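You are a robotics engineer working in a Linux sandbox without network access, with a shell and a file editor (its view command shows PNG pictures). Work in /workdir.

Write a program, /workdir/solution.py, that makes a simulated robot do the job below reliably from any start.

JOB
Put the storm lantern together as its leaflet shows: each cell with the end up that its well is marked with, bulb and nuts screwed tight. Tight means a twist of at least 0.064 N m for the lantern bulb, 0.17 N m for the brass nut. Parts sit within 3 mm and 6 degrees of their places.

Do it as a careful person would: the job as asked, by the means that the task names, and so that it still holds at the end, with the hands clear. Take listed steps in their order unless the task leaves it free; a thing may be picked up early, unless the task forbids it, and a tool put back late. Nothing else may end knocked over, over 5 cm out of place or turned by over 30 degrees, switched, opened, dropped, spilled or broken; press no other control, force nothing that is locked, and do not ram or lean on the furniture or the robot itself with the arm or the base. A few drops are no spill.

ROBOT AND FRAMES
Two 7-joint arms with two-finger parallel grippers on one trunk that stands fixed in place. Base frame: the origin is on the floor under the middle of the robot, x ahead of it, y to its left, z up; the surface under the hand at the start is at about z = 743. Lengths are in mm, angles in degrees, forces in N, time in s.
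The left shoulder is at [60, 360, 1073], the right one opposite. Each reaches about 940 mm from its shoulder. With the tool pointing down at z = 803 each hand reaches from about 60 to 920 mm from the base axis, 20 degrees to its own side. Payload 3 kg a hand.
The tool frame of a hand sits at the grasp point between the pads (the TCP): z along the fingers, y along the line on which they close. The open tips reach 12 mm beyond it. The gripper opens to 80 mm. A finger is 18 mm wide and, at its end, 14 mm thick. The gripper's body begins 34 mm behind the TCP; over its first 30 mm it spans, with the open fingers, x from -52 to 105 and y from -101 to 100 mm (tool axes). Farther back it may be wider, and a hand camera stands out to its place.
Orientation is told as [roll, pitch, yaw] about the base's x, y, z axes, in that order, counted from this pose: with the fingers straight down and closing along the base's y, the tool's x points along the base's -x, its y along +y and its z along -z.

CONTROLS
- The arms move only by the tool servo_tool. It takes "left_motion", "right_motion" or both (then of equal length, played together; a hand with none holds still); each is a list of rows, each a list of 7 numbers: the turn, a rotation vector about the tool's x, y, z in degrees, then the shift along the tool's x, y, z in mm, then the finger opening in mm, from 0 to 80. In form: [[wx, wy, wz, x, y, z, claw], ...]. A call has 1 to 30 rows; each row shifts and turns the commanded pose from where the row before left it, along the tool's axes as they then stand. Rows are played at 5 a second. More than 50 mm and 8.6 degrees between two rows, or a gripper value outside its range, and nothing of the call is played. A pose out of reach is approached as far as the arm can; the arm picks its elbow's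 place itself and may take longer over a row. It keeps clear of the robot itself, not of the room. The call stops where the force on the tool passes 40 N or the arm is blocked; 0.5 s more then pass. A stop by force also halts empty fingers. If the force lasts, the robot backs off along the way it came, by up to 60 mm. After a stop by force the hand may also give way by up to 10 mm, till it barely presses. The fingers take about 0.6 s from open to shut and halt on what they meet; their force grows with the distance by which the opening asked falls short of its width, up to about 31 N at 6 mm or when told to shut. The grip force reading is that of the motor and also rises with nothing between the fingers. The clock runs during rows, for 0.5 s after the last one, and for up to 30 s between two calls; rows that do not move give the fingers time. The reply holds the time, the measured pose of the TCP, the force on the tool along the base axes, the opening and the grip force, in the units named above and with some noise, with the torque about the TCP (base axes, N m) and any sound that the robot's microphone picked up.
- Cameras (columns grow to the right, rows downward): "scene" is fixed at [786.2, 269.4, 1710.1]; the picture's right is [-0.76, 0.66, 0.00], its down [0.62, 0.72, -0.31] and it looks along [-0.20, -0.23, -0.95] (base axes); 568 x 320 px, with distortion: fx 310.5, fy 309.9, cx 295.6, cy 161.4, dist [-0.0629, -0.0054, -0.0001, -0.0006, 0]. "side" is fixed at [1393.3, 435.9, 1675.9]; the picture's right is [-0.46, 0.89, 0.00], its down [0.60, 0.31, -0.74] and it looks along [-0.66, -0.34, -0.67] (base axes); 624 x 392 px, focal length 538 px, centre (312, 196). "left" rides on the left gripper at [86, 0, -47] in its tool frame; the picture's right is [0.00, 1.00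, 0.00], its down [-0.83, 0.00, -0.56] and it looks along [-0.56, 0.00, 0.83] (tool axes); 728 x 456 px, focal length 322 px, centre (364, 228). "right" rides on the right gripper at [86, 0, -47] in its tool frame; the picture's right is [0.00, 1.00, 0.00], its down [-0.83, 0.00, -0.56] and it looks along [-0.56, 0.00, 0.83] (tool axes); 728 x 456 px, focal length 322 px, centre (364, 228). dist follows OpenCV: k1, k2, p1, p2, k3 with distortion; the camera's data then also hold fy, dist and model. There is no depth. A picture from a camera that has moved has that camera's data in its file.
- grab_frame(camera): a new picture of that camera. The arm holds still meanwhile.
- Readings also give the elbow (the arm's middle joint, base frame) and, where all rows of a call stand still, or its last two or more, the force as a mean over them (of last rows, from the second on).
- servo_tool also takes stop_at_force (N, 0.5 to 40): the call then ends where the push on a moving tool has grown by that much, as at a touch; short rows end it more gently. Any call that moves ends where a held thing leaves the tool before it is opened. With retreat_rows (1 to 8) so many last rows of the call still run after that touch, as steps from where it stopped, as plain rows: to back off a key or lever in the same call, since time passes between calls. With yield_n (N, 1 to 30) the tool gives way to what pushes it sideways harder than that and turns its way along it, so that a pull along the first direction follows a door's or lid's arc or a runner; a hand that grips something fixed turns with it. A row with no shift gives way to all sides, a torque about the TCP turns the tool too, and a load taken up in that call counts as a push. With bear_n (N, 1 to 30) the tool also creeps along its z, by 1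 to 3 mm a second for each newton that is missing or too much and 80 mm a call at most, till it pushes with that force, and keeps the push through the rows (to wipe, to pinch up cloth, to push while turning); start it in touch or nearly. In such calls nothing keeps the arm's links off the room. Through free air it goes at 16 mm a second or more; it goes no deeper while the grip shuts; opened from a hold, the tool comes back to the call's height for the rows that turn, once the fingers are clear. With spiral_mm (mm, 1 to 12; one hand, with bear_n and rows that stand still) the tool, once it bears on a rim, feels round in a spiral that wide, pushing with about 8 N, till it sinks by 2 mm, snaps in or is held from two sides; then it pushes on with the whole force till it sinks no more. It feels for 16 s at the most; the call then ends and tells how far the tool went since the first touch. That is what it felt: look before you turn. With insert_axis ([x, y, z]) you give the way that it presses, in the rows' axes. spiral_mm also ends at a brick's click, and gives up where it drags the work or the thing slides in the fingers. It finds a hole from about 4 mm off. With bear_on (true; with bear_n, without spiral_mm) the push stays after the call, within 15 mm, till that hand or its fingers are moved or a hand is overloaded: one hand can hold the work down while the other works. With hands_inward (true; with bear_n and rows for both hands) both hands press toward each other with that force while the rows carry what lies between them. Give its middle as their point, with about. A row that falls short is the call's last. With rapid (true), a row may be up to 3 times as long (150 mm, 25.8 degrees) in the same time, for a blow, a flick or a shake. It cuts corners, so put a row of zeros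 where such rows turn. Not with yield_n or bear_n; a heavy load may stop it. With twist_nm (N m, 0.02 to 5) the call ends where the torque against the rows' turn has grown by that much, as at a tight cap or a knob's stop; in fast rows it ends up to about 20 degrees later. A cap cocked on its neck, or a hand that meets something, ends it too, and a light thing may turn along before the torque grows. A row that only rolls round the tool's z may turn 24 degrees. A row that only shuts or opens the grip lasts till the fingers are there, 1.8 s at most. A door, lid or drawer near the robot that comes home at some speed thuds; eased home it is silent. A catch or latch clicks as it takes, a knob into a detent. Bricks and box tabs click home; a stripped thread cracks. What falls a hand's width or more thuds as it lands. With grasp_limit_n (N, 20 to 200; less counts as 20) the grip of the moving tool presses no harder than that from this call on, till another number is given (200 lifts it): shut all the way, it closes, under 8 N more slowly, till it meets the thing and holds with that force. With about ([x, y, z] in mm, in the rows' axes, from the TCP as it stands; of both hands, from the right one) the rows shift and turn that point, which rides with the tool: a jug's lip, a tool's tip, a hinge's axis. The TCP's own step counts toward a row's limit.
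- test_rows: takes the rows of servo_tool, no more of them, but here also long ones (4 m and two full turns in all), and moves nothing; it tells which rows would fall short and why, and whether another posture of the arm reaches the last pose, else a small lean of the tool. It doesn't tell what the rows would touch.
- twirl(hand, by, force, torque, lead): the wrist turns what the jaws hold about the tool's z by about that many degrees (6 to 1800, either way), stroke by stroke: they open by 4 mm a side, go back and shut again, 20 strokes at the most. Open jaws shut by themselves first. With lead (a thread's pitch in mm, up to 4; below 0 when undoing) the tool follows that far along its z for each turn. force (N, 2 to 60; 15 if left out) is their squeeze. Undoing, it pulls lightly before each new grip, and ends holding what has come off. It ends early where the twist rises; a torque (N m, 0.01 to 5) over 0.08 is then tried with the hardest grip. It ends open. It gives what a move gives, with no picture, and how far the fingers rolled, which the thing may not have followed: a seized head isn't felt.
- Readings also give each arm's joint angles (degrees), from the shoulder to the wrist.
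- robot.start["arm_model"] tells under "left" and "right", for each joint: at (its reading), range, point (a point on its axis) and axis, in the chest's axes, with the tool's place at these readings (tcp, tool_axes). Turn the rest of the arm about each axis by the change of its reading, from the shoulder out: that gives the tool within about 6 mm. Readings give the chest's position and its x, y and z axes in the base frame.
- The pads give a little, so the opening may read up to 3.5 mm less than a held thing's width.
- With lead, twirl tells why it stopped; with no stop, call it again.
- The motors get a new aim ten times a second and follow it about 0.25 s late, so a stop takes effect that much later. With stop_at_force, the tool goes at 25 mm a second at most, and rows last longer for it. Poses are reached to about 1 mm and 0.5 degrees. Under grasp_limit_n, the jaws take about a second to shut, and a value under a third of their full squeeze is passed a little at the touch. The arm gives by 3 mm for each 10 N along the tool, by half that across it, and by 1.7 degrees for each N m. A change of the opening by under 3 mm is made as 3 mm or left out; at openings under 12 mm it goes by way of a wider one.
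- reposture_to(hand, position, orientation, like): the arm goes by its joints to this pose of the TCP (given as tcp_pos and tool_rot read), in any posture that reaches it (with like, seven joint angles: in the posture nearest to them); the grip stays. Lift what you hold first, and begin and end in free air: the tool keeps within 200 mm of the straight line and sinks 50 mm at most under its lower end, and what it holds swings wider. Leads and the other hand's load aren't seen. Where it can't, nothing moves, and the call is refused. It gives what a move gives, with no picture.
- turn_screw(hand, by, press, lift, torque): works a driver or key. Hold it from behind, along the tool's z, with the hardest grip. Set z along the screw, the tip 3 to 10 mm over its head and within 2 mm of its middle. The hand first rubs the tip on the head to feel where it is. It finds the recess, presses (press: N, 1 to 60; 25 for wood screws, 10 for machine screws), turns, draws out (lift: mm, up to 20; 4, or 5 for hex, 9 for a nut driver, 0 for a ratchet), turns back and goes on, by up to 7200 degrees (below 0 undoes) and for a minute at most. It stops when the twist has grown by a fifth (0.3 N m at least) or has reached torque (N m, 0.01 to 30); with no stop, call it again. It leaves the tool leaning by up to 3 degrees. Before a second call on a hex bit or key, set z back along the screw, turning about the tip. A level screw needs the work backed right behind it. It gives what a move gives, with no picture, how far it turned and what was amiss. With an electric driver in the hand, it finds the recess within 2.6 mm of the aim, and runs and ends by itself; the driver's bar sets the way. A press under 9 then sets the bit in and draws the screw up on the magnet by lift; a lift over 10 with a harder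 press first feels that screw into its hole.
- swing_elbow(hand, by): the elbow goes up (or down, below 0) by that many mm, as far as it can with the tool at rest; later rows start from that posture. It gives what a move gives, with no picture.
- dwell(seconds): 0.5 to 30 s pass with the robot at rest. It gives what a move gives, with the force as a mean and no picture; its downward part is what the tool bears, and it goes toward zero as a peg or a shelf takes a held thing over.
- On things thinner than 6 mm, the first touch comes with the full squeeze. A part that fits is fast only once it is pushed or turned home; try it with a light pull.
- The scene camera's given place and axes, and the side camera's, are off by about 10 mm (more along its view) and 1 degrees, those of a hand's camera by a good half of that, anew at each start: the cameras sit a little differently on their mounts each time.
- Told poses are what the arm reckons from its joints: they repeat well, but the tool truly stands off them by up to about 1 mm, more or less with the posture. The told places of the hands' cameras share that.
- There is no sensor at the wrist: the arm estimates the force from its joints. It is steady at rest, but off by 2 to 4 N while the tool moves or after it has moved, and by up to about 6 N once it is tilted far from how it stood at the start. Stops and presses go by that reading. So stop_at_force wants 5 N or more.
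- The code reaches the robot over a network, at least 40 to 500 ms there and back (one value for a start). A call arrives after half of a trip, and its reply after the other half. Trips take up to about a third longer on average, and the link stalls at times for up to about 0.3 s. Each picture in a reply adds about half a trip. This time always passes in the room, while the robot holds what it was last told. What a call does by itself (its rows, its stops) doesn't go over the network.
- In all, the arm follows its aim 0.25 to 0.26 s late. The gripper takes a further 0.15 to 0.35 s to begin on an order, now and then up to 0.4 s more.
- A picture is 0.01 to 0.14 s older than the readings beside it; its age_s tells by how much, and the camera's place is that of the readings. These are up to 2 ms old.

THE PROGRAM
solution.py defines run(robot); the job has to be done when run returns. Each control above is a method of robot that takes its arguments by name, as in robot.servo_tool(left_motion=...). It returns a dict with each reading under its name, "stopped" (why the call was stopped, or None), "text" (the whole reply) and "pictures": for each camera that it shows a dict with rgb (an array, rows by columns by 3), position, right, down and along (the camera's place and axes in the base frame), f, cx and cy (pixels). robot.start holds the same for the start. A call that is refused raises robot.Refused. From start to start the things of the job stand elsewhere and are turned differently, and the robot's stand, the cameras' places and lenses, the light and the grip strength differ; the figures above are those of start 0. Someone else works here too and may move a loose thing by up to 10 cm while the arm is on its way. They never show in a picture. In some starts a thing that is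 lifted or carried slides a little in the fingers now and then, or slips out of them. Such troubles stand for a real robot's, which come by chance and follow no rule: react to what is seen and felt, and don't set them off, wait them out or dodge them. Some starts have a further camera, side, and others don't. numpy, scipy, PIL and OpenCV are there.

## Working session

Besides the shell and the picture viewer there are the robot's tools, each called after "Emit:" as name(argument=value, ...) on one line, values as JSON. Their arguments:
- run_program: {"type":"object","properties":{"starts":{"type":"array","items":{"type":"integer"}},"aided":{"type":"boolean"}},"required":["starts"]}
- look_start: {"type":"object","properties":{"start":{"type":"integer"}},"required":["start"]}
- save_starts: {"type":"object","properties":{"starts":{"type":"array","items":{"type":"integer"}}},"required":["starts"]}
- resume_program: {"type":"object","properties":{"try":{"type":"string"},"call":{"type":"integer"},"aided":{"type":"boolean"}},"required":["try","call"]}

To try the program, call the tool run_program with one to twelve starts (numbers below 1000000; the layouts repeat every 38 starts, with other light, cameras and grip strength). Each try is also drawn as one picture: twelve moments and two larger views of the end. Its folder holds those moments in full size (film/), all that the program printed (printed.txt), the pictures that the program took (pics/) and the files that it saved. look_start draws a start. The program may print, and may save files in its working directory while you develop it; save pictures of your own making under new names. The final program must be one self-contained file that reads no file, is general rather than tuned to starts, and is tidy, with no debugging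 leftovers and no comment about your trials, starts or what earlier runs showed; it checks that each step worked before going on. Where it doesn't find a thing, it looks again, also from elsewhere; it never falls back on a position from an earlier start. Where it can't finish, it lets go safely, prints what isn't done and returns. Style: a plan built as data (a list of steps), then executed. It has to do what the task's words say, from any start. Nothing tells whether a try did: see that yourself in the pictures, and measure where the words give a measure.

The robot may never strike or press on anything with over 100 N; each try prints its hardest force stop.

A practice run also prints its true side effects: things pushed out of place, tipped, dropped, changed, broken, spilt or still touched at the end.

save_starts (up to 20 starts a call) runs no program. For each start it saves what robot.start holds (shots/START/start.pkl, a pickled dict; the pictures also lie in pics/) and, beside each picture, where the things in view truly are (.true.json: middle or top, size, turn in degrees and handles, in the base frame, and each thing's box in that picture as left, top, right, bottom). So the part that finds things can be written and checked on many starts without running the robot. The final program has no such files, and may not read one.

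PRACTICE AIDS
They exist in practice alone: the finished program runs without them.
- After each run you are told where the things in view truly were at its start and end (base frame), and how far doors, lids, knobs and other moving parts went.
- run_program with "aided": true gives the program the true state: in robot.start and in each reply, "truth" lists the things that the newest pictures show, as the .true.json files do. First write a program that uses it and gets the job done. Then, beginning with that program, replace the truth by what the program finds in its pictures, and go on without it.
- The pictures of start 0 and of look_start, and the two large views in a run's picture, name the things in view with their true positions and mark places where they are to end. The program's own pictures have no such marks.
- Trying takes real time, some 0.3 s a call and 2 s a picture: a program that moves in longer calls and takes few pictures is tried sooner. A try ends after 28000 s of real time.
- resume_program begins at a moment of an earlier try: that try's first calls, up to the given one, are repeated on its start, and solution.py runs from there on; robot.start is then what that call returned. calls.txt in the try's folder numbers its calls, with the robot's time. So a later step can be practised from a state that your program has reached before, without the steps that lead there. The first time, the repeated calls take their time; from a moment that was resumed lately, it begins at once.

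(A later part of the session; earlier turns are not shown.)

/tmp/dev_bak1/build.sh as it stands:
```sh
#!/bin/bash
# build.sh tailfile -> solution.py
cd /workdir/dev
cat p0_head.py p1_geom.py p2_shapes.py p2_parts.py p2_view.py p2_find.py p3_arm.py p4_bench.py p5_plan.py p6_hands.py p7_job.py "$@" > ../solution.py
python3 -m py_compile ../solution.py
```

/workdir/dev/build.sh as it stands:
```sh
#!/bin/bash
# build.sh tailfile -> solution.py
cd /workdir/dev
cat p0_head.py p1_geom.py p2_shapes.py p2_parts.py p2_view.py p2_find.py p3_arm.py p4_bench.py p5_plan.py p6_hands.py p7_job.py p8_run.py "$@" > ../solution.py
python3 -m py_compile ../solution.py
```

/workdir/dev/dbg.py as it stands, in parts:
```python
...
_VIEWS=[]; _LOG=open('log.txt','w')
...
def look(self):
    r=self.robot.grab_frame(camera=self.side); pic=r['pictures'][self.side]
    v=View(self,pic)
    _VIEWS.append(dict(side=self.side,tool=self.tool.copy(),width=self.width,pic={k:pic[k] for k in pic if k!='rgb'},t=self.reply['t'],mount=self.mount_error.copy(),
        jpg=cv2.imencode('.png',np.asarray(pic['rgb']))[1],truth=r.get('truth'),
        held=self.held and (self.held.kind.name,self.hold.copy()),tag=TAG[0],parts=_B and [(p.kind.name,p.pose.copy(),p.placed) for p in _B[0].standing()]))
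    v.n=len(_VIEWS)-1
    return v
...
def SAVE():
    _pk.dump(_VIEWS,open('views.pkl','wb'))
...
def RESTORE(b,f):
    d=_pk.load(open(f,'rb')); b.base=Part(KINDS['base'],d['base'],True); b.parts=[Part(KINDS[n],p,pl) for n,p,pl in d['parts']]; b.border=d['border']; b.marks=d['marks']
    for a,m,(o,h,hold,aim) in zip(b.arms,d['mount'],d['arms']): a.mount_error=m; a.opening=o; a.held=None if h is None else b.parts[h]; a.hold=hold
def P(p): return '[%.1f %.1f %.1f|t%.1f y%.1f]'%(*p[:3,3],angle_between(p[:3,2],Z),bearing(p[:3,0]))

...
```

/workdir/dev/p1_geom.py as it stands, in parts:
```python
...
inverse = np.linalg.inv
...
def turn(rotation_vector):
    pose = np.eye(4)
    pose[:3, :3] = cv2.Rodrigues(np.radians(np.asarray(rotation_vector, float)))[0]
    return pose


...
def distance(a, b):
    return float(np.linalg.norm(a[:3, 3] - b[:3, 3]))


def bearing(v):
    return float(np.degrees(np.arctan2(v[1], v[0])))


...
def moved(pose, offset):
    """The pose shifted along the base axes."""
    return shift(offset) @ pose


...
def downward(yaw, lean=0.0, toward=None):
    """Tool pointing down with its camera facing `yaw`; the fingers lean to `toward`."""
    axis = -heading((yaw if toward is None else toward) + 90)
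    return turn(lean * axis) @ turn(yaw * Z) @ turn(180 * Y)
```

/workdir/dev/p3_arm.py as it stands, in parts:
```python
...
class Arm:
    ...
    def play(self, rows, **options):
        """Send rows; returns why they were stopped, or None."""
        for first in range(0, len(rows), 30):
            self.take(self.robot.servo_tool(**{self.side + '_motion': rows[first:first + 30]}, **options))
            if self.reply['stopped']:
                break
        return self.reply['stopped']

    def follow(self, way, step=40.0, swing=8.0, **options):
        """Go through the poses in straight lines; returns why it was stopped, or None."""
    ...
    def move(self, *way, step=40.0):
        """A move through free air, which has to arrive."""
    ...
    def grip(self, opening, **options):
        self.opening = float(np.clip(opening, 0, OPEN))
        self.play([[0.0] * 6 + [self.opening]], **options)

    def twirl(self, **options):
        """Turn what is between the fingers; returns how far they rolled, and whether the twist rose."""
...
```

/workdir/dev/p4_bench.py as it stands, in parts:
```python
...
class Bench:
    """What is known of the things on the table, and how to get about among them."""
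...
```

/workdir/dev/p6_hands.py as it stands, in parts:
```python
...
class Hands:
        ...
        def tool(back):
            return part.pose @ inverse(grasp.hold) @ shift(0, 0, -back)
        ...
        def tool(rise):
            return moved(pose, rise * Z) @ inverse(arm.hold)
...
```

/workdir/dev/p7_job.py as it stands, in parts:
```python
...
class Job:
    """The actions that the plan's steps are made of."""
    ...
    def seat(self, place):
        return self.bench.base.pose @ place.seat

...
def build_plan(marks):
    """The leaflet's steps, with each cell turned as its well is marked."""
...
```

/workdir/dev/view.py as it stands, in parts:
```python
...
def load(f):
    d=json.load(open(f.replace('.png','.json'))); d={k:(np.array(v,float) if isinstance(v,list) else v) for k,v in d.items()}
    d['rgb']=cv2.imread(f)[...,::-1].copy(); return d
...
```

```bash
cd /workdir/runs; awk '$2>1270 && $2<1305' 024_start3/calls.txt; grep -E 'bulb' -A14 024_start3/log.txt | grep -E 'twirl|run on' | cut -c1-200 | head -20; for s in 2 4 6 7 8 10 11 13; do echo == $s; grep -E 'TROUBLE|short|wound' 024_start$s/log.txt | cut -c1-330 | head -8; done
```

```text
555 1273.8 s twirl
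556 1273.9 s grab_frame
557 1278.0 s servo_tool
558 1286.1 s twirl
559 1286.2 s grab_frame
560 1290.5 s servo_tool
561 1299.2 s twirl
562 1299.3 s grab_frame
563 1303.6 s servo_tool
568 #86 run on 8.16 [-1.6 -0.2  5.2] None
580 #86 twirl 104 104.0 False 0.29 [-0.96 -0.1  56.94] [-0.7  0.4 -0.3] 10.9 
594 #86 twirl 104 104.0 False 0.58 [-0.36  0.1  55.24] [-0.7 -0.1  1.8] 8.2 
605 #86 twirl 104 104.0 False 0.87 [-1.16  0.41 54.74] [ 0.3 -0.2  1.7] 6.2 
617 #86 twirl 104 104.0 False 1.16 [-0.07 -0.5  53.93] [-1.8 -0.1  2.5] 6.0 
628 #87 twirl 104 104.0 False 1.44 [-0.16 -0.2  53.04] [-1.3 -1.2  0.3] 5.9 []
640 #88 twirl 104 104.0 False 1.73 [-0.07 -0.8  52.53] [-0.7 -0.3  0.7] 5.1 []
651 #89 twirl 104 104.0 False 2.02 [-0.17 -0.2  50.04] [ 0.1 -0.5  1.7] 5.6 []
663 #90 twirl 104 104.0 False 2.31 [-0.57 -0.1  50.54] [-0.7 -0.3  1.3] 5.5 []
676 #91 twirl 104 104.0 False 2.6 [-0.36  0.4  49.74] [-0.5 -1.   1.8] 4.7 []
688 #92 twirl 104 104.0 False 2.89 [-0.47  0.2  48.94] [-0.6 -0.7  1.5] 5.3 []
705 #93 twirl 104 3.0 True 2.9 [-8.700e-01  1.000e-02  4.894e+01] [ 0.6 -0.6  2.2] 91.6 []
719 #94 twirl 104 3.0 True 2.91 [-0.07 -0.4  48.04] [-0.5  0.1  0.3] 93.9 []
== 2
74 #16 short left [ 0.06 -0.82  0.75] [-0.04 -0.2   0.08] [ 17.5  42.2  37.3  77.9 -20.3  93.1  12.3] [43.88 36.19  0.   78.64 -0.   90.17  0.  ] 0]]
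77 #18 wound left [-18.7   3.6  55.7 122.8  -3.4  55.  -50.1]
81 #18 unwound [-22.9 -42.4  -0.5 139.4  -0.2  83.1 -23.2] [359.7 490.4 1189.8|t179.9 y-179.9]
121 #21 TROUBLE the fingers shut to 49 mm on the cell @ close_on:1370 < pick:1404 < fetch:1483 < enter:1581 < put_in:1630 < attempt:1778
134 #22 short left [-0.21 -1.27 -0.31] [ 0.05 -0.   -0.09] [ 14.5  44.7   1.6  55.9   7.1 108.3  16.3] [ 15.42  44.68   0.    56.05   8.05 108.19  15.98] 0]]
201 #32 TROUBLE the lantern does not show where it stood @ sight_lantern:1062 < inspect:1621 < press_home:1652 < attempt:1778
215 #33 TROUBLE the lantern does not show where it stood @ sight_lantern:1062 < approach:1547 < reach:1568 < press_home:1642 < attempt:1778
416 #62 wound right [ 95.2  -8.5 -71.5 133.3  98.9  68.4 -44.1]
== 4
79 #18 wound left [ -2.7  32.9  47.2  90.3 -25.4  68.2 -36.3]
84 #18 unwound [-24.1 -42.6   0.5 139.6   0.2  82.8 -23.8] [360.0 489.9 1189.7|t179.8 y180.0]
130 #22 TROUBLE the left arm stopped in row 8 (left hand): the held thing left the tool; the commanded pose is now the measured one @ move:813 < travel:934 < go:958 < approach:1546 < enter:1586 < put_in:1630 < attempt:1778
189 #32 wound right [ -19.7   28.2   49.1  112.2  -26.6   51.1 -154. ]
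197 #32 unwound [-23.9 -42.5   0.3 139.5   0.3  82.9 -23.9] [359.8 -490.1 1190.2|t179.9 y-179.8]
204 #32 short left [ 0.71 -0.09  0.74] [ 0.16 -0.15  0.2 ] [23.7 47.1 -7.5 65.9  5.4 67.7 16.7] [18.92 46.77  0.   66.03 -0.33 67.34 19.05] 0]]
341 #54 short right [0.11 0.73 0.62] [ 0.48  0.1  -0.2 ] [ 18.8  -8.6 -20.8 140.7  87.2  89.8 -42.4] [ -2.63  -8.17   0.   140.48  88.4   92.24 -42.34] 0]]
352 #57 wound left [-89.2  51.4 121.3 128.4  -4.7  54.3 -55.7]
== 6
78 #18 wound left [ -4.1  31.9  52.1  94.4 -27.1  67.4 -34.8]
82 #18 unwound [-24.1 -42.5   0.4 139.5   0.3  83.  -23.7] [359.6 490.3 1190.1|t180.0 y-179.9]
204 #33 short right [ 0.9 -0.4  0.4] [-0.1  0.2  0.2] [-41.2 -44.   12.7 139.5   8.8  83.7 -33.2] [-23.41 -42.44   0.   139.46   0.    82.97 -23.43] 0.0, 1.0]]
228 #36 short left [-0.95  0.16 -1.02] [ 0.22  0.13 -0.4 ] [-38.1  17.5  54.3 117.2  73.   89.3 -96.6] [ 11.41  11.07   0.   116.68  81.71 100.72 -98.51] 0]]
241 #40 wound left [-44.4  25.3  49.3 107.7  62.   98.3 -93.5]
245 #40 unwound [-24.  -42.5   0.2 139.4   0.4  83.  -23.9] [359.7 490.3 1190.2|t179.8 y179.9]
296 #47 short left [ 0.    0.7  -1.11] [-0.03 -0.2  -0.1 ] [  7.4  48.2  23.9  63.9 -27.6  58.9  33.7] [22.11 45.48  0.   65.37 -7.26 55.46 25.47] 0.0, 1.0]]
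317 #51 wound left [-99.9  68.  116.  157.3  66.2  18.3 -35.7]
== 7
55 #9 short right [0.5  0.56 0.7 ] [0.   0.2  0.03] [39.7 27.6 -6.3 98.2  3.3 54.4 87.1] [ 3.424e+01  2.742e+01  0.000e+00  9.817e+01 -1.000e-02  5.441e+01
95 #15 short left [-0.77 -0.85 -0.32] [ 0.16 -0.3  -0.24] [ 14.4  21.3  26.7 112.1 -23.8  44.3  61.9] [ 39.58  18.95   0.   113.23 -10.92  41.35  54.02] 0]]
200 #28 TROUBLE the fingers shut to 49 mm on the cell @ close_on:1370 < pick:1404 < fetch:1483 < enter:1581 < put_in:1630 < attempt:1778
421 #57 wound left [-88.2  90.6  98.5 152.2  -6.7  19.3  14.4]
428 #57 unwound [-24.  -42.4   0.4 139.3   0.4  83.1 -23.8] [360.0 490.0 1190.4|t179.9 y180.0]
428 #57 wound right [ 87.1 -18.2 -53.4 139.9 131.2  42.8  23.8]
434 #57 unwound [-22.6 -42.5  -0.5 139.5  -0.4  83.  -22.8] [359.8 -489.4 1189.7|t179.9 y179.9]
452 #60 short right [ 0.23  0.65 -0.9 ] [-0.42 -0.06  0.15] [ 20.9  32.3  10.1 109.  -21.2  37.5 -93.5] [ 30.63  31.97   0.   109.02 -12.59  36.72 -98.7 ] 0]]
== 8
172 #30 short left [ 0.33 -0.47  0.71] [ 0.11 -0.44  0.2 ] [ -21.7   40.9   51.   106.   -39.5   51.9 -148. ] [  23.69   27.72    0.    107.9     0.65   44.05 -172.87] 0]]
193 #33 wound left [ -23.6   37.3   54.7  104.2  -35.4   57.9 -150.3]
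204 #33 unwound [-23.9 -42.3   0.3 139.3   0.2  83.1 -23.6] [359.9 490.4 1190.0|t179.9 y-179.9]
244 #40 wound left [-63.2  45.   76.9 110.1  44.3  82.3 -83.2]
249 #40 unwound [-2.370e+01 -4.260e+01  1.000e-01  1.395e+02  2.000e-01  8.280e+01
321 #51 wound left [-66.2  59.7  85.4 111.5  31.   74.5 -74.6]
326 #51 unwound [-2.370e+01 -4.260e+01  1.000e-01  1.395e+02  2.000e-01  8.290e+01
370 #55 short right [ 0.82  0.36 -0.45] [0.21 0.15 0.02] [ 47.1  63.7 -52.6  53.6  46.7  80.   57.8] [22.14 53.22  0.   54.7   0.53 72.34 73.2 ] 0.0, 1.0]]
== 10
6 #-1 short right [0.1 0.6 0.8] [ 0. -0.  0.] [ -1.4 -44.4 -15.8 139.2 -11.   84.3 -11.7] [-23.41 -42.41   0.   139.41  -0.    82.99 -23.43] 0]]
92 #18 wound left [-21.8  10.8  58.1 118.  -10.7  56.7 -44.2]
96 #18 unwound [-2.370e+01 -4.240e+01  1.000e-01  1.393e+02  2.000e-01  8.320e+01
299 #42 short right [-0.08 -0.35 -0.92] [-0.08  0.39 -0.41] [ 12.   28.   21.7 117.1 -13.2  38.1  68.7] [ 33.37  26.1    0.   117.41   3.82  37.33  56.79] 0.0, 1.0]]
345 #47 wound left [ -10.3   53.1   47.7   67.4  -48.4   62.5 -141.4]
351 #47 unwound [-24.  -42.5   0.3 139.5   0.4  82.9 -24.1] [359.7 490.1 1189.5|t179.8 y179.8]
493 #66 TROUBLE it does not show how the reflector cone sits in the fingers @ regard:1422 < pick:1406 < fetch:1483 < enter:1581 < put_in:1630 < attempt:1778
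519 #69 TROUBLE the right hand cannot get at the reflector cone @ pass_on:1444 < fetch:1486 < enter:1581 < put_in:1630 < attempt:1778
== 11
225 #33 wound right [ -28.9   17.6   46.9  122.8  -17.5   46.9 -122.6]
234 #33 unwound [-23.8 -42.5   0.3 139.5   0.3  82.9 -23.6] [360.0 -489.6 1190.1|t179.9 y179.9]
252 #36 wound left [-123.   -50.   136.9   77.3   26.6   36.6   15.3]
260 #36 unwound [-24.  -42.4   0.3 139.3   0.4  83.2 -24. ] [359.3 490.1 1190.3|t179.8 y179.8]
276 #37 short right [ 0.96  0.08 -0.71] [-0.14  0.27 -0.11] [ -4.5 -27.2  28.2 154.2 130.1  62.2  45.5] [ 25.41 -23.18   0.   152.75 127.8   53.04  37.51] 0]]
304 #42 short right [-0.05  0.96 -0.32] [ 0.26  0.24 -0.31] [-10.6  19.3  28.9 132.5 -16.5  31.1  -1. ] [ 19.82  16.83   0.   132.79   1.01  30.13 -13.47] 0]]
406 #55 wound left [-65.7  61.9  86.  110.8  28.8  74.3 -73.4]
412 #55 unwound [-23.9 -42.3   0.4 139.4   0.2  83.  -23.8] [360.0 490.3 1189.8|t180.0 y179.9]
== 13
204 #33 wound right [ -23.1   24.1   48.3  114.7  -23.2   51.7 -102.4]
214 #33 unwound [-23.9 -42.5   0.2 139.5   0.4  83.1 -23.6] [359.1 -489.9 1190.0|t179.7 y179.8]
247 #38 short right [-0.09 -0.68  0.75] [ 0.12  0.09 -0.1 ] [  21.9   -4.9   -3.7  136.3  101.9   76.9 -102.8] [  18.12   -5.03    0.    136.43  101.94   77.05 -102.8 ] 0]]
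254 #40 wound left [-97.2  76.8 111.6 160.1   9.6  11.9  42.5]
260 #40 unwound [-24.2 -42.6   0.5 139.6   0.5  82.8 -23.7] [359.9 490.1 1190.2|t179.7 y-179.8]
431 #66 wound right [   1.7   52.1   46.    71.6  -37.    70.8 -116.7]
437 #66 unwound [-24.3 -42.5   0.6 139.4   0.3  83.1 -24. ] [359.3 -490.1 1190.3|t179.9 y-179.8]
485 #74 TROUBLE the left arm stopped in row 2 (left hand): the force on the tool passed its limit at 40 N (the readings are from after the stop); the commanded pose is now the measured one @ move:813 < put_down:1461 < fetch:1487 < enter:1581 < start_thread:1656 < attempt:1778
```

```bash
cd /workdir/runs; for s in 4 6 7 8 11; do echo == $s; grep -B7 -m1 -E 'TROUBLE (no clear|the left arm falls)' 024_start$s/log.txt | cut -c1-380;  grep -A3 -m1 -E 'TROUBLE (no clear|the left arm falls)' 024_start$s/log.txt | tail -3| cut -c1-300; done; echo == 0; grep -B3 -E 'TROUBLE (it found|the right arm falls)' 024_start0/log.txt | cut -c1-380
```

```text
== 4
493 #79 regard bulb [ 0.42 -0.   -0.06] [ 0.    0.82 -0.43] 0.72
503 #79 went left [-5, -13, 32, 129, -117, -3, 34]
503 #80 regard bulb [ 0.67 -0.14 -0.32] [-0.    0.22 -0.05] 0.71
510 #81 pass [-0.01  0.01  1.  ] [ 1.49 -1.48  0.41] 0.9
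513 #82 pass [-0.01 -0.    1.  ] [-0.48 -0.51 -0.13] 0.77
517 #82 closed bulb 28.7 45.3 [-1.1  0.3  2.2]
520 #83 regard bulb [-0.19  0.08 -0.34] [-0.31 -0.16 -0.01] 0.89
520 #83 TROUBLE no clear way for the left arm @ travel:935 < park:951 < go:955 < approach:1546 < enter:1586 < start_thread:1656 < attempt:1778
524 #83 TROUBLE no clear way for the left arm @ travel:935 < park:951 < go:955 < approach:1546 < enter:1586 < start_thread:1656 < attempt:1778
528 #83 TROUBLE no clear way for the left arm @ travel:935 < park:951 < go:955 < approach:1546 < enter:1586 < start_thread:1656 < attempt:1778
532 #83 TROUBLE no clear way for the left arm @ travel:935 < park:951 < go:955 < approach:1546 < enter:1586 < start_thread:1656 < attempt:1778
== 6
317 #51 wound left [-99.9  68.  116.  157.3  66.2  18.3 -35.7]
318 #51 CALL 191 reposture_to stopped (right hand): the held thing left the tool; the commanded pose is now the measured one ['heard: thud']
322 #51 TROUBLE the left arm stopped (right hand): the held thing left the tool; the commanded pose is now the measured one @ reposture:848 < park:948 < go:955 < approach:1546 < enter:1586 < put_in:1630 < attempt:1778
322 #51 CALL 192 dwell None ['heard: thud']
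332 #51 wound left [-49.   47.2  66.5  97.4  36.7  91.6 -76.4]
336 #51 unwound [-23.7 -42.5   0.3 139.4   0.   83.  -23.7] [359.7 489.9 1190.7|t179.8 y179.8]
341 #51 went left [4, 35, 33, 79, -1, 95, 37]
341 #52 TROUBLE no clear way for the left arm @ travel:935 < go:958 < look_down:980 < search:1085 < seek:1094 < recover:1508 < attempt:1777
344 #52 route cell left [503.3 -7.5 1142.5|t91.5 y-0.3] 25.65 32.4 True False
349 #52 went left [-8, -4, 42, 96, 4, 86, -57]
349 #53 not confirmed cell [503.3 -7.5 1142.5|t91.5 y-0.3] [505.1 -8.7 1143.0|t92.4 y2.8] 0.08
== 7
548 #70 closed battery lid 25.2 39.4 [-1.   0.6  2.9]
550 #71 regard battery lid [-0.08  0.44 -0.07] [ 0.01  0.03 -0.07] 0.61
555 #71 went left [-3, 12, 34, 116, -8, 54, 75]
555 #72 lantern [-1.22 -0.48  0.17] [641.6 -24.6 743.0|t0.1 y88.9] 0.74 4
560 #73 regard battery lid [-0.04  0.17  0.13] [0.45 0.06 0.52] 0.64
560 #73 lantern [-0.21 -0.32 -0.17] [641.9 -24.8 742.8|t0.0 y89.0] 0.74 4
565 #73 short left [ 13.96 -13.16   0.44] [-0.2  -0.17 -0.2 ] [ 29.8  66.1  22.8  26.  -20.6  89.9  78.8] None 0]]
565 #73 TROUBLE the left arm falls short of its goal @ move:819 < approach:1549 < enter:1586 < put_in:1630 < attempt:1778
568 #73 TROUBLE no clear way for the left arm @ travel:935 < go:958 < approach:1546 < enter:1586 < put_in:1630 < attempt:1778
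572 #73 TROUBLE no clear way for the left arm @ travel:935 < go:958 < approach:1546 < enter:1586 < put_in:1630 < attempt:1778
575 #73 TROUBLE no clear way for the left arm @ travel:935 < go:958 < approach:1546 < enter:1586 < put_in:1630 < attempt:1778
== 8
370 #55 short right [ 0.82  0.36 -0.45] [0.21 0.15 0.02] [ 47.1  63.7 -52.6  53.6  46.7  80.   57.8] [22.14 53.22  0.   54.7   0.53 72.34 73.2 ] 0.0, 1.0]]
370 #55 went right [47, 64, -53, 54, 47, 80, 58]
370 #56 pick look battery lid [780.9 -64.1 744.1|t0.4 y173.9] 0.84
372 #57 pick look battery lid [781.2 -64.4 743.5|t0.3 y173.9] 0.79
376 #57 closed battery lid 24.9 23.0 [-1.9 -0.3  3.5]
378 #58 regard battery lid [ 0.1   0.27 -0.  ] [-0.05 -0.22 -0.  ] 0.69
380 #58 wound right [ 45.5  62.2 -52.3  49.9  45.1  83.8  59.2]
388 #58 TROUBLE no clear way for the right arm @ travel:935 < go:958 < approach:1546 < enter:1586 < put_in:1630 < attempt:1778
389 #58 TROUBLE no clear way for the right arm @ travel:935 < go:958 < approach:1546 < enter:1586 < put_in:1630 < attempt:1778
391 #58 TROUBLE no clear way for the right arm @ travel:935 < go:958 < approach:1546 < enter:1586 < put_in:1630 < attempt:1778
392 #58 TROUBLE no clear way for the right arm @ travel:935 < go:958 < approach:1546 < enter:1586 < put_in:1630 < attempt:1778
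== 11
882 #107 closed hood 8.5 24.3 [0.  0.4 0.9]
884 #108 regard hood [ 0.02 -0.16 -0.13] [ 0.05 -0.07 -0.02] 0.79
890 #108 went left [35, 33, 7, 83, -4, 65, 24]
890 #109 lantern [-0.32  0.14  0.28] [567.5 -211.3 743.4|t0.1 y162.0] 0.54 11
893 #110 regard hood [-0.08 -0.14 -0.03] [-0.11  0.    0.08] 0.77
893 #110 lantern [-0.14  0.01 -0.28] [567.7 -211.3 743.2|t0.1 y161.9] 0.56 4
898 #110 short left [-15.24 -55.49   0.1 ] [ 0.   -0.01  0.01] [50.3 65.4  7.4 26.1 -6.5 88.6 35.5] None 0]]
898 #110 TROUBLE the left arm falls short of its goal @ move:819 < approach:1549 < enter:1586 < put_in:1630 < attempt:1778
902 #110 TROUBLE no clear way for the left arm @ travel:935 < go:958 < approach:1546 < enter:1586 < put_in:1630 < attempt:1778
905 #110 TROUBLE no clear way for the left arm @ travel:935 < go:958 < approach:1546 < enter:1586 < put_in:1630 < attempt:1778
908 #110 TROUBLE no clear way for the left arm @ travel:935 < go:958 < approach:1546 < enter:1586 < put_in:1630 < attempt:1778
== 0
486 #74 regard bulb [ 0.31 -0.05 -0.04] [-0.01 -0.23  0.14] 0.54
492 #75 pass [-0.01  0.    1.  ] [ 1.06 -0.45 -0.22] 0.83
495 #75 short right [ 9.21 18.3   0.28] [-0.88 -0.65 -0.2 ] [119.4 -78.3 -80.  157.5   3.  -32.5  43. ] [ 29.85 -16.21   0.   146.34 133.47  51.06 -26.28] 0]]
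495 #75 TROUBLE the right arm falls short of its goal @ move:819 < pass_on:1436 < fetch:1486 < enter:1581 < start_thread:1656 < attempt:1778
--
808 #108 closed brass nut 24.0 31.2 [-2.2  0.1  0.8]
810 #109 regard brass nut [-0.75 -0.09  0.68] [ 0.37 -0.33  0.02] 0.66
813 #109 wound right [-19.5  14.8  75.4 132.1 -19.4  45.8  16.1]
815 #109 TROUBLE it found no way there; nothing moved @ _answer:54 < call:68 < f:1848 < reposture:844 < park:948 < go:957 < approach:1546 < enter:1586 < start_thread:1656 < attempt:1778
```

```bash
cd /workdir/dev; cat > t6.py <<'E'
def run(robot):
    b=Bench(robot); _B[:]=[b]
    try:
        RESTORE(b,'/workdir/runs/024_start3/k17.pkl'); job=Job(b); h=job.hands
        place=build_plan(b.marks)[-2].place; seat=job.seat(place)
        a=min(b.arms,key=lambda a:distance(a.tool,seat)); a.aim=a.tool; a.opening=a.width
        def tr(s):
            a.look(); print(s,P(inverse(seat)@a.tool),a.force,a.torque,a.width,a.reply[a.side+'_finger_force'],[(t['yaw'],t['centre'][2]) for t in _VIEWS[-1]['truth'] or [] if t['name'] in('lantern base','brass nut') and t['centre'][2]>800])
        across = seat @ downward(180 if seat[:3, 0] @ a.tool[:3, 0] > 0 else 0)
        a.move(moved(across @ turn(-64 * Z), 21 * Z)); tr('start')
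        a.grip(0); tr('gripped')
        for k in range(7):
            a.play([[0,0,10.,0,0,0,0]]*1+[[0.]*7]*3); tr('roll10')
            if abs(a.torque[2])>0.1: break
        for k in range(14):
            a.play([[0,0,2.,0,0,0,0]]*1+[[0.]*7]*3); tr('roll2')
            if abs(a.torque[2])>0.6: break
        a.aim=a.tool; a.grip(34); tr('open')
        a.move(moved(across @ turn(-64 * Z), 21 * Z))
        for f in (60,):
            print(a.twirl(by=60.,lead=1,torque=0.3,force=f)); print(a.reply['text'].split('chest axes')[1][50:]); tr('twirled')
    except Exception: print(_tb.format_exc()[-700:])
    finally: SAVE()
E
./build.sh dbg.py t6.py
```

```text
(no output)
```

Emit:
resume_program(try="024_start3", call=559, aided=true)

```text
start 3: the program ran to its end; ended at 1348 s after 52 calls; force stops 0; side effects: none; picture: runs/025_start3/film.png
truly, at the start (base frame, mm): lantern base middle [501.0, -126.0, 829.0], turned -180.0 degrees; lantern cell middle [784.0, 84.0, 774.0], turned 7.0 degrees; lantern cell middle [693.0, 158.0, 774.0], turned 93.0 degrees; lantern cell middle [784.0, 0.0, 774.0], turned -164.0 degrees; lantern cell middle [598.0, 105.0, 774.0], turned 138.0 degrees; battery lid middle [755.0, -151.0, 765.0], turned 102.0 degrees; reflector cone middle [662.0, 21.0, 751.0], turned -79.0 degrees; lantern globe middle [319.0, 31.0, 781.0], turned -12.0 degrees; lantern hood middle [330.0, -150.0, 770.0], turned 65.0 degrees; lantern bulb middle [408.0, 88.0, 758.0], turned -135.0 degrees; brass nut middle [414.0, -17.0, 751.0], turned 113.0 degrees; brass nut middle [295.0, 161.0, 751.0], turned 96.0 degrees; storm lantern leaflet middle [536.0, -383.0, 873.0], turned 173.0 degrees; salad oil bottle middle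 [880.0, -570.0, 999.0], turned 80.0 degrees
truly, at the end (base frame, mm): lantern base middle [501.0, -126.0, 829.0], turned -180.0 degrees; lantern cell middle [478.0, -103.0, 780.0], turned -63.0 degrees; lantern cell middle [479.0, -149.0, 780.0], turned 39.0 degrees; lantern cell middle [524.0, -149.0, 780.0], turned 155.0 degrees; lantern cell middle [524.0, -102.0, 780.0], turned 24.0 degrees; battery lid middle [502.0, -126.0, 813.0], turned 1.0 degrees; reflector cone middle [501.0, -126.0, 825.0], turned 96.0 degrees; lantern globe middle [501.0, -126.0, 855.0], turned 44.0 degrees; lantern hood middle [501.0, -126.0, 914.0], turned 1.0 degrees; lantern bulb middle [502.0, -126.0, 850.0], turned -125.0 degrees; brass nut middle [563.0, -126.0, 906.0], turned 32.0 degrees; brass nut middle [439.0, -127.0, 906.0], turned -100.0 degrees; storm lantern leaflet middle [536.0, -383.0, 873.0], turned 173.0 degrees
79.6 y-166.0] [ 1.5 -3.4  1.6] [ 0.06  0.05 -0.06] 24.1 28.5 [(-179.0, 829.0), (32.0, 906.0), (-71.0, 906.0)]
roll10 [0.7 -0.2 21.0|t179.7 y-175.9] [ 3.9 -2.3  1.3] [-0.04  0.15  0.01] 23.7 28.5 [(-179.0, 829.0), (32.0, 906.0), (-71.0, 906.0)]
roll10 [0.7 -0.3 21.1|t179.7 y174.0] [ 1.2 -2.5  1.8] [-0.13  0.24 -0.05] 23.7 29.1 [(-179.0, 829.0), (32.0, 906.0), (-79.0, 906.0)]
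roll2 [0.6 -0.3 21.1|t179.7 y172.2] [ 1.6 -2.9  1.6] [0.05 0.24 0.08] 23.7 29.6 [(-179.0, 829.0), (32.0, 906.0), (-80.0, 906.0)]
roll2 [0.6 -0.3 21.1|t179.7 y170.3] [ 1.5 -2.1  1.3] [-0.05  0.14  0.05] 23.7 29.1 [(-179.0, 829.0), (32.0, 906.0), (-82.0, 906.0)]
roll2 [0.5 -0.3 21.1|t179.7 y168.0] [ 1.  -2.4  1.4] [-0.03  0.1   0.06] 23.7 28.8 [(-179.0, 829.0), (32.0, 906.0), (-84.0, 906.0)]
roll2 [0.5 -0.3 21.1|t179.6 y166.0] [ 0.9 -2.9  1.6] [-0.05  0.13  0.04] 23.7 29.3 [(-179.0, 829.0), (31.0, 906.0), (-86.0, 906.0)]
roll2 [0.4 -0.2 21.1|t179.6 y164.2] [ 1.6 -3.7  1.4] [-0.04  0.22  0.1 ] 23.7 29.5 [(-179.0, 829.0), (31.0, 906.0), (-87.0, 906.0)]
roll2 [0.3 -0.2 21.1|t179.8 y162.1] [ 1.  -3.6  0.8] [0.04 0.17 0.09] 23.7 28.8 [(-179.0, 829.0), (31.0, 906.0), (-89.0, 906.0)]
roll2 [0.2 -0.2 21.1|t179.8 y160.2] [ 0.9 -0.7  1.8] [0.05 0.27 0.1 ] 23.7 28.8 [(-179.0, 829.0), (31.0, 906.0), (-90.0, 906.0)]
roll2 [0.1 0.1 21.2|t179.8 y158.3] [ 1.1 -2.8  1.1] [0.09 0.12 0.23] 23.7 29.2 [(-179.0, 829.0), (31.0, 906.0), (-92.0, 906.0)]
roll2 [0.1 0.1 21.1|t179.8 y156.2] [1.1 0.4 1.3] [0.05 0.23 0.02] 23.7 28.9 [(-179.0, 829.0), (31.0, 906.0), (-93.0, 906.0)]
roll2 [0.1 -0.0 21.1|t179.8 y154.3] [ 1.4 -0.2  1.1] [0.   0.35 0.1 ] 23.7 28.4 [(-179.0, 829.0), (31.0, 906.0), (-94.0, 906.0)]
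roll2 [0.0 -0.0 21.1|t179.7 y152.2] [3.1 0.2 0.9] [0.04 0.47 0.07] 24.1 29.3 [(-179.0, 829.0), (31.0, 906.0), (-95.0, 906.0)]
roll2 [0.0 -0.0 21.1|t179.8 y150.1] [ 2.  -0.9  1.6] [0.11 0.29 0.  ] 24.1 28.9 [(-179.0, 829.0), (31.0, 906.0), (-95.0, 906.0)]
roll2 [-0.1 -0.0 21.1|t179.8 y148.2] [ 0.9 -1.4  4.1] [0.1  0.31 0.05] 24.1 29.2 [(-179.0, 829.0), (31.0, 906.0), (-96.0, 906.0)]
roll2 [-0.1 0.1 21.1|t179.8 y146.3] [ 0.5 -0.7  3.2] [0.04 0.21 0.05] 24.1 29.1 [(-179.0, 829.0), (31.0, 906.0), (-97.0, 906.0)]
open [-0.1 0.1 21.1|t179.8 y145.8] [ 1.2 -0.3  2.4] [ 0.02  0.23 -0.09] 34.0 0.0 [(-179.0, 829.0), (31.0, 906.0), (-97.0, 906.0)]
(60.0, False)
0]]
fingers rolled: 60.0
strokes: 2
twirled [-0.2 0.8 21.3|t179.9 y-148.1] [ 1.  -0.7  2.7] [0.05 0.33 0.08] 37.7 0.0 [(-180.0, 829.0), (32.0, 906.0), (-100.0, 906.0)]
```

```bash
cd /workdir/dev; grep -h -o '"name": "brass nut"[^}]*' -r ../shots/3/ --include=*.true.json | head -1; python3 -c "
import json,glob
for t in json.load(open(glob.glob('/workdir/shots/3/**/*scene*.true.json',recursive=True)[0])): print(t['name'],t.get('size'))" | sort -u
cat > t6.py <<'E'
def run(robot):
    b=Bench(robot); _B[:]=[b]
    try:
        RESTORE(b,'/workdir/runs/024_start3/k17.pkl'); job=Job(b); h=job.hands
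        place=build_plan(b.marks)[-2].place; seat=job.seat(place)
        a=min(b.arms,key=lambda a:distance(a.tool,seat)); a.aim=a.tool; a.opening=a.width
        def tr(s,n=10):
            T=[];A=[]
            for k in range(n):
                a.play([[0.]*6+[a.opening]]); T.append(a.torque[2]); A.append(bearing((inverse(seat)@a.tool)[:3,0]))
            a.look(); print(s,'%.2f T%.3f sd%.3f'%(np.mean(A),np.mean(T),np.std(T)),a.width,[(t['yaw']) for t in _VIEWS[-1]['truth'] or [] if t['name'] in('lantern base','brass nut') and t['centre'][2]>800],re.findall('heard.*',a.reply['text']))
        import re
        across = seat @ downward(180 if seat[:3, 0] @ a.tool[:3, 0] > 0 else 0)
        a.move(moved(across @ turn(-30 * Z), 21 * Z)); a.follow([moved(a.aim,-5.5*Z)],step=2,stop_at_force=8); print(P(inverse(seat)@a.tool),a.force); tr('start')
        a.grip(0); tr('gripped'); print(a.reply.keys())
        for d in (20,20,8,8,6,6,6,6,6):
            a.play([[0,0,d/2,0,0,0,0]]*2); tr('roll%d'%d)
        a.aim=a.tool; a.grip(34); tr('open')
    except Exception: print(_tb.format_exc()[-700:])
    finally: SAVE()
E
./build.sh dbg.py t6.py
```

```text
"name": "brass nut", "centre": [414.0, -17.0, 751.0], "size": [25.0, 25.0, 16.0], "yaw": 113.0, "tilt": 0, "foot_top_z": [743.0, 759.0], "box": [312, 172, 324, 184]Traceback (most recent call last):
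  File "<string>", line 3, in <module>
    for t in json.load(open(glob.glob('/workdir/shots/3/**/*scene*.true.json',recursive=True)[0])): print(t['name'],t.get('size'))
                                                                                                          ~^^^^^^^^
TypeError: string indices must be integers, not 'str'
```

Emit:
resume_program(try="024_start3", call=559, aided=true)

```text
start 3: the program ran to its end; ended at 1404 s after 145 calls; force stops 0; side effects: ln hood is still touched; picture: runs/026_start3/film.png
truly, at the start (base frame, mm): lantern base middle [501.0, -126.0, 829.0], turned -180.0 degrees; lantern cell middle [784.0, 84.0, 774.0], turned 7.0 degrees; lantern cell middle [693.0, 158.0, 774.0], turned 93.0 degrees; lantern cell middle [784.0, 0.0, 774.0], turned -164.0 degrees; lantern cell middle [598.0, 105.0, 774.0], turned 138.0 degrees; battery lid middle [755.0, -151.0, 765.0], turned 102.0 degrees; reflector cone middle [662.0, 21.0, 751.0], turned -79.0 degrees; lantern globe middle [319.0, 31.0, 781.0], turned -12.0 degrees; lantern hood middle [330.0, -150.0, 770.0], turned 65.0 degrees; lantern bulb middle [408.0, 88.0, 758.0], turned -135.0 degrees; brass nut middle [414.0, -17.0, 751.0], turned 113.0 degrees; brass nut middle [295.0, 161.0, 751.0], turned 96.0 degrees; storm lantern leaflet middle [536.0, -383.0, 873.0], turned 173.0 degrees; salad oil bottle middle [880.0, -570.0, 999.0], turned 80.0 degrees
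truly, at the end (base frame, mm): lantern base middle [502.0, -125.0, 829.0], turned -180.0 degrees; battery lid middle [502.0, -126.0, 813.0], turned 1.0 degrees; reflector cone middle [502.0, -125.0, 825.0], turned 96.0 degrees; lantern globe middle [502.0, -126.0, 855.0], turned 43.0 degrees; lantern hood middle [502.0, -126.0, 914.0], turned 0.0 degrees; lantern bulb middle [502.0, -126.0, 850.0], turned -126.0 degrees; brass nut middle [564.0, -125.0, 906.0], turned 30.0 degrees; brass nut middle [440.0, -126.0, 906.0], turned -97.0 degrees; storm lantern leaflet middle [536.0, -383.0, 873.0], turned 173.0 degrees
[0.1 0.5 15.9|t179.5 y-150.0] [-0.1  1.1  4.9]
start -149.98 T-0.005 sd0.005 38.1 [-179.0, 32.0, -24.0] []
gripped -149.98 T-0.050 sd0.004 24.4 [-179.0, 32.0, -24.0] []
dict_keys(['stopped', 'text', 't', 'left_tcp_pos', 'left_tool_rot', 'left_contact_force', 'left_mean force', 'left_wrist_torque', 'left_grip_width', 'left_finger_force', 'left_joint angles', 'left_elbow', 'right_tcp_pos', 'right_tool_rot', 'right_contact_force', 'right_mean force', 'right_wrist_torque', 'right_grip_width', 'right_finger_force', 'right_joint angles', 'right_elbow', "right joints allow a turn about the tool's z of", 'chest position', 'chest axes', 'truth', 'pictures'])
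roll20 -170.01 T0.033 sd0.011 24.4 [-179.0, 32.0, -44.0] []
roll20 169.75 T-0.012 sd0.016 24.1 [-179.0, 32.0, -64.0] []
roll8 162.00 T-0.004 sd0.009 23.7 [-179.0, 32.0, -64.0] []
roll8 153.96 T-0.009 sd0.026 23.7 [-179.0, 32.0, -71.0] []
roll6 148.22 T0.005 sd0.011 23.7 [-179.0, 32.0, -76.0] []
roll6 142.51 T0.293 sd0.034 23.7 [-179.0, 31.0, -81.0] []
roll6 136.64 T0.203 sd0.028 23.7 [-180.0, 31.0, -86.0] []
roll6 130.90 T0.336 sd0.019 23.7 [-180.0, 31.0, -92.0] []
roll6 125.08 T0.354 sd0.025 23.7 [-180.0, 31.0, -97.0] []
open 125.12 T0.022 sd0.006 33.3 [-180.0, 30.0, -97.0] []
```

```bash
cd /workdir/dev; cat > t6.py <<'E'
def run(robot):
    b=Bench(robot); _B[:]=[b]
    try:
        RESTORE(b,'/workdir/runs/024_start3/k17.pkl'); job=Job(b); h=job.hands
        place=build_plan(b.marks)[-2].place; seat=job.seat(place)
        a=min(b.arms,key=lambda a:distance(a.tool,seat)); a.aim=a.tool; a.opening=a.width
        import re
        def tr(s,n=4):
            T=[];A=[];H=re.findall('heard.*',a.reply['text'])
            for k in range(n):
                a.play([[0.]*6+[a.opening]]); T.append(a.torque[2]); A.append(bearing((inverse(seat)@a.tool)[:3,0]))
            a.look(); print(s,'%.1f T%.2f sd%.2f'%(np.mean(A),np.mean(T),np.std(T)),a.width,[int(t['yaw']) for t in _VIEWS[-1]['truth'] or [] if t['name'] in('lantern base','brass nut') and t['centre'][2]>800],H or '')
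        across = seat @ downward(180 if seat[:3, 0] @ a.tool[:3, 0] > 0 else 0)
        a.move(moved(across @ turn(-24 * Z), 21 * Z))
        for k in range(4):
            a.move(moved(across @ turn(-24 * Z), 17 * Z)); a.grip(0); tr('gripped')
            for d in ((32,16) if k==0 else (6,)*8):
                a.play([[0,0,d/2,0,0,0,0]]*2); tr('roll%d'%d)
            a.aim=a.tool; a.grip(32); tr('open')
    except Exception: print(_tb.format_exc()[-700:])
    finally: SAVE()
E
./build.sh dbg.py t6.py
```

```text
(no output)
```

Emit:
resume_program(try="024_start3", call=559, aided=true)

```text
start 3: the program ran to its end; ended at 1452 s after 211 calls; force stops 0; side effects: none; picture: runs/027_start3/film.png
truly, at the start (base frame, mm): lantern base middle [501.0, -126.0, 829.0], turned -180.0 degrees; lantern cell middle [784.0, 84.0, 774.0], turned 7.0 degrees; lantern cell middle [693.0, 158.0, 774.0], turned 93.0 degrees; lantern cell middle [784.0, 0.0, 774.0], turned -164.0 degrees; lantern cell middle [598.0, 105.0, 774.0], turned 138.0 degrees; battery lid middle [755.0, -151.0, 765.0], turned 102.0 degrees; reflector cone middle [662.0, 21.0, 751.0], turned -79.0 degrees; lantern globe middle [319.0, 31.0, 781.0], turned -12.0 degrees; lantern hood middle [330.0, -150.0, 770.0], turned 65.0 degrees; lantern bulb middle [408.0, 88.0, 758.0], turned -135.0 degrees; brass nut middle [414.0, -17.0, 751.0], turned 113.0 degrees; brass nut middle [295.0, 161.0, 751.0], turned 96.0 degrees; storm lantern leaflet middle [536.0, -383.0, 873.0], turned 173.0 degrees; salad oil bottle middle [880.0, -570.0, 999.0], turned 80.0 degrees
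truly, at the end (base frame, mm): lantern base middle [501.0, -126.0, 829.0], turned -179.0 degrees; battery lid middle [501.0, -126.0, 813.0], turned 1.0 degrees; reflector cone middle [501.0, -126.0, 825.0], turned 96.0 degrees; lantern globe middle [501.0, -126.0, 855.0], turned 44.0 degrees; lantern hood middle [501.0, -126.0, 914.0], turned 1.0 degrees; lantern bulb middle [501.0, -126.0, 850.0], turned -125.0 degrees; brass nut middle [563.0, -125.0, 906.0], turned 32.0 degrees; brass nut middle [439.0, -127.0, 906.0], turned -103.0 degrees; storm lantern leaflet middle [536.0, -383.0, 873.0], turned 173.0 degrees
gripped -155.9 T-0.07 sd0.01 23.7 [-179, 32, -24] 
roll32 172.1 T-0.11 sd0.00 23.7 [-179, 32, -55] 
roll16 156.1 T-0.01 sd0.01 23.7 [-179, 32, -69] 
open 156.1 T-0.05 sd0.01 31.8 [-179, 32, -69] 
gripped -156.2 T0.03 sd0.00 24.1 [-179, 32, -69] 
roll6 -161.8 T-0.03 sd0.02 24.1 [-179, 32, -75] 
roll6 -167.9 T0.06 sd0.02 24.1 [-179, 32, -81] 
roll6 -174.0 T-0.10 sd0.03 24.1 [-179, 32, -82] 
roll6 -179.9 T0.04 sd0.03 24.1 [-179, 32, -83] 
roll6 173.8 T-0.05 sd0.01 23.7 [-179, 32, -83] 
roll6 168.0 T0.01 sd0.03 23.7 [-179, 32, -85] 
roll6 162.1 T0.04 sd0.03 23.7 [-179, 32, -90] 
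roll6 156.2 T0.04 sd0.06 23.7 [-179, 32, -95] 
open 155.6 T-0.04 sd0.00 31.8 [-179, 32, -95] 
gripped -156.2 T-0.02 sd0.06 24.1 [-179, 32, -95] 
roll6 -162.0 T0.04 sd0.06 24.1 [-179, 32, -95] 
roll6 -168.0 T-0.08 sd0.02 23.7 [-179, 32, -95] 
roll6 -173.9 T0.10 sd0.01 23.7 [-179, 32, -96] 
roll6 -179.9 T0.06 sd0.02 23.7 [-179, 32, -98] 
roll6 174.2 T-0.08 sd0.06 24.1 [-179, 32, -99] 
roll6 168.2 T0.01 sd0.02 24.1 [-179, 32, -99] 
roll6 161.9 T-0.05 sd0.05 24.1 [-179, 32, -99] 
roll6 156.0 T0.02 sd0.06 23.7 [-179, 32, -99] 
open 155.9 T-0.06 sd0.00 31.8 [-179, 32, -99] 
gripped -155.8 T0.07 sd0.01 24.1 [-179, 32, -99] 
roll6 -161.7 T0.04 sd0.02 24.1 [-179, 32, -100] 
roll6 -167.9 T-0.04 sd0.03 24.1 [-179, 32, -100] 
roll6 -173.9 T0.01 sd0.02 23.7 [-179, 32, -100] 
roll6 -179.6 T0.01 sd0.05 23.7 [-179, 32, -101] 
roll6 174.3 T-0.02 sd0.03 24.1 [-179, 32, -102] 
roll6 168.2 T0.07 sd0.04 24.1 [-179, 32, -103] 
roll6 162.0 T-0.00 sd0.05 24.1 [-179, 32, -103] 
roll6 156.0 T-0.08 sd0.04 23.7 [-179, 32, -103] 
open 156.0 T-0.07 sd0.00 31.8 [-179, 32, -103]
```

```bash
cd /workdir/dev; cat > t6.py <<'E'
def run(robot):
    b=Bench(robot); _B[:]=[b]
    try:
        RESTORE(b,'/workdir/runs/024_start3/k17.pkl'); job=Job(b); h=job.hands
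        place=build_plan(b.marks)[-2].place; seat=job.seat(place)
        a=min(b.arms,key=lambda a:distance(a.tool,seat)); a.aim=a.tool; a.opening=a.width
        import re
        def tr(s):
            t=a.reply['text']; a.look(); print(s,'%.1f T%.2f'%(bearing((inverse(seat)@a.tool)[:3,0]),a.torque[2]),a.width,[int(t['yaw']) for t in _VIEWS[-1]['truth'] or [] if t['name'] in('lantern base','brass nut') and t['centre'][2]>800],re.findall('heard.*',t) or '',(a.reply['stopped'] or '')[:110])
        across = seat @ downward(180 if seat[:3, 0] @ a.tool[:3, 0] > 0 else 0)
        for k,(tw,sp) in enumerate([(0.1,4),(0.1,4),(0.13,4),(0.16,4),(0.2,4),(0.25,4),(0.3,4),(0.2,12),(0.3,12),(0.4,12),(0.3,24),(0.4,24)]):
            a.move(moved(across @ turn(-36 * Z), 19 * Z)); a.grip(0)
            a.play([[0,0,sp,0,0,0,0]]*(72//sp),twist_nm=tw); tr('tw %.2f sp %d'%(tw,sp))
            a.aim=a.tool; a.grip(32)
        for tq in (0.07,0.12,0.2):
            a.move(moved(across @ turn(-36 * Z), 19 * Z))
            r=a.twirl(by=60.,lead=1,torque=tq,force=60); tr('twirl %.2f %s'%(tq,r))
    except Exception: print(_tb.format_exc()[-700:])
    finally: SAVE()
E
./build.sh dbg.py t6.py
```

```text
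(no output)
```

Emit:
resume_program(try="024_start3", call=559, aided=true)

```text
start 3: the program ran to its end; ended at 1402 s after 70 calls; force stops 0; side effects: none; picture: runs/028_start3/film.png
truly, at the start (base frame, mm): lantern base middle [501.0, -126.0, 829.0], turned -180.0 degrees; lantern cell middle [784.0, 84.0, 774.0], turned 7.0 degrees; lantern cell middle [693.0, 158.0, 774.0], turned 93.0 degrees; lantern cell middle [784.0, 0.0, 774.0], turned -164.0 degrees; lantern cell middle [598.0, 105.0, 774.0], turned 138.0 degrees; battery lid middle [755.0, -151.0, 765.0], turned 102.0 degrees; reflector cone middle [662.0, 21.0, 751.0], turned -79.0 degrees; lantern globe middle [319.0, 31.0, 781.0], turned -12.0 degrees; lantern hood middle [330.0, -150.0, 770.0], turned 65.0 degrees; lantern bulb middle [408.0, 88.0, 758.0], turned -135.0 degrees; brass nut middle [414.0, -17.0, 751.0], turned 113.0 degrees; brass nut middle [295.0, 161.0, 751.0], turned 96.0 degrees; storm lantern leaflet middle [536.0, -383.0, 873.0], turned 173.0 degrees; salad oil bottle middle [880.0, -570.0, 999.0], turned 80.0 degrees
truly, at the end (base frame, mm): lantern base middle [501.0, -126.0, 829.0], turned -179.0 degrees; battery lid middle [501.0, -126.0, 813.0], turned 2.0 degrees; reflector cone middle [501.0, -126.0, 825.0], turned 97.0 degrees; lantern globe middle [501.0, -126.0, 855.0], turned 44.0 degrees; lantern hood middle [500.0, -127.0, 914.0], turned 1.0 degrees; lantern bulb middle [501.0, -126.0, 850.0], turned -125.0 degrees; brass nut middle [563.0, -125.0, 906.0], turned 37.0 degrees; brass nut middle [439.0, -127.0, 906.0], turned -99.0 degrees; storm lantern leaflet middle [536.0, -383.0, 873.0], turned 173.0 degrees
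tw 0.10 sp 4 176.7 T-0.18 24.1 [-179, 32, -64]  stopped in row 12 (right hand): the torque grew by the amount asked; the commanded pose is now the measured on
tw 0.10 sp 4 -144.6 T-0.06 23.7 [-179, 32, -66]  stopped in row 2 (right hand): the torque grew by the amount asked; the commanded pose is now the measured one
tw 0.13 sp 4 -145.0 T-0.15 23.7 [-179, 33, -67]  stopped in row 2 (right hand): the torque grew by the amount asked; the commanded pose is now the measured one
tw 0.16 sp 4 -146.7 T-0.11 23.7 [-179, 33, -69]  stopped in row 3 (right hand): the torque grew by the amount asked; the commanded pose is now the measured one
tw 0.20 sp 4 -145.3 T-0.13 23.7 [-179, 33, -70]  stopped in row 2 (right hand): the torque grew by the amount asked; the commanded pose is now the measured one
tw 0.25 sp 4 -148.3 T-0.19 23.7 [-179, 34, -73]  stopped in row 3 (right hand): the torque grew by the amount asked; the commanded pose is now the measured one
tw 0.30 sp 4 -160.6 T-0.27 23.7 [-179, 34, -83]  stopped in row 5 (right hand): the torque grew by the amount asked; the commanded pose is now the measured one
tw 0.20 sp 12 -160.8 T-0.23 23.7 [-179, 35, -84]  stopped in row 2 (right hand): the torque grew by the amount asked; the commanded pose is now the measured one
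tw 0.30 sp 12 -167.9 T-0.22 23.7 [-179, 35, -91]  stopped in row 3 (right hand): the torque grew by the amount asked; the commanded pose is now the measured one
tw 0.40 sp 12 -172.2 T-0.05 23.7 [-179, 36, -94]  stopped in row 3 (right hand): the torque grew by the amount asked; the commanded pose is now the measured one
tw 0.30 sp 24 144.8 T0.22 24.1 [-179, 35, -100]  
tw 0.40 sp 24 149.1 T-0.14 23.7 [-179, 35, -101]  stopped in row 3 (right hand): the torque grew by the amount asked; the commanded pose is now the measured one
twirl 0.07 (0.0, True) -145.1 T-0.05 37.7 [-179, 36, -100]  the twist at the wrist rose to the torque asked for
twirl 0.12 (0.0, True) -145.1 T-0.07 37.7 [-179, 36, -99]  the twist at the wrist rose to the torque asked for
twirl 0.20 (2.0, True) -145.6 T-0.16 37.7 [-179, 37, -99]  the twist at the wrist rose to the torque asked for
```

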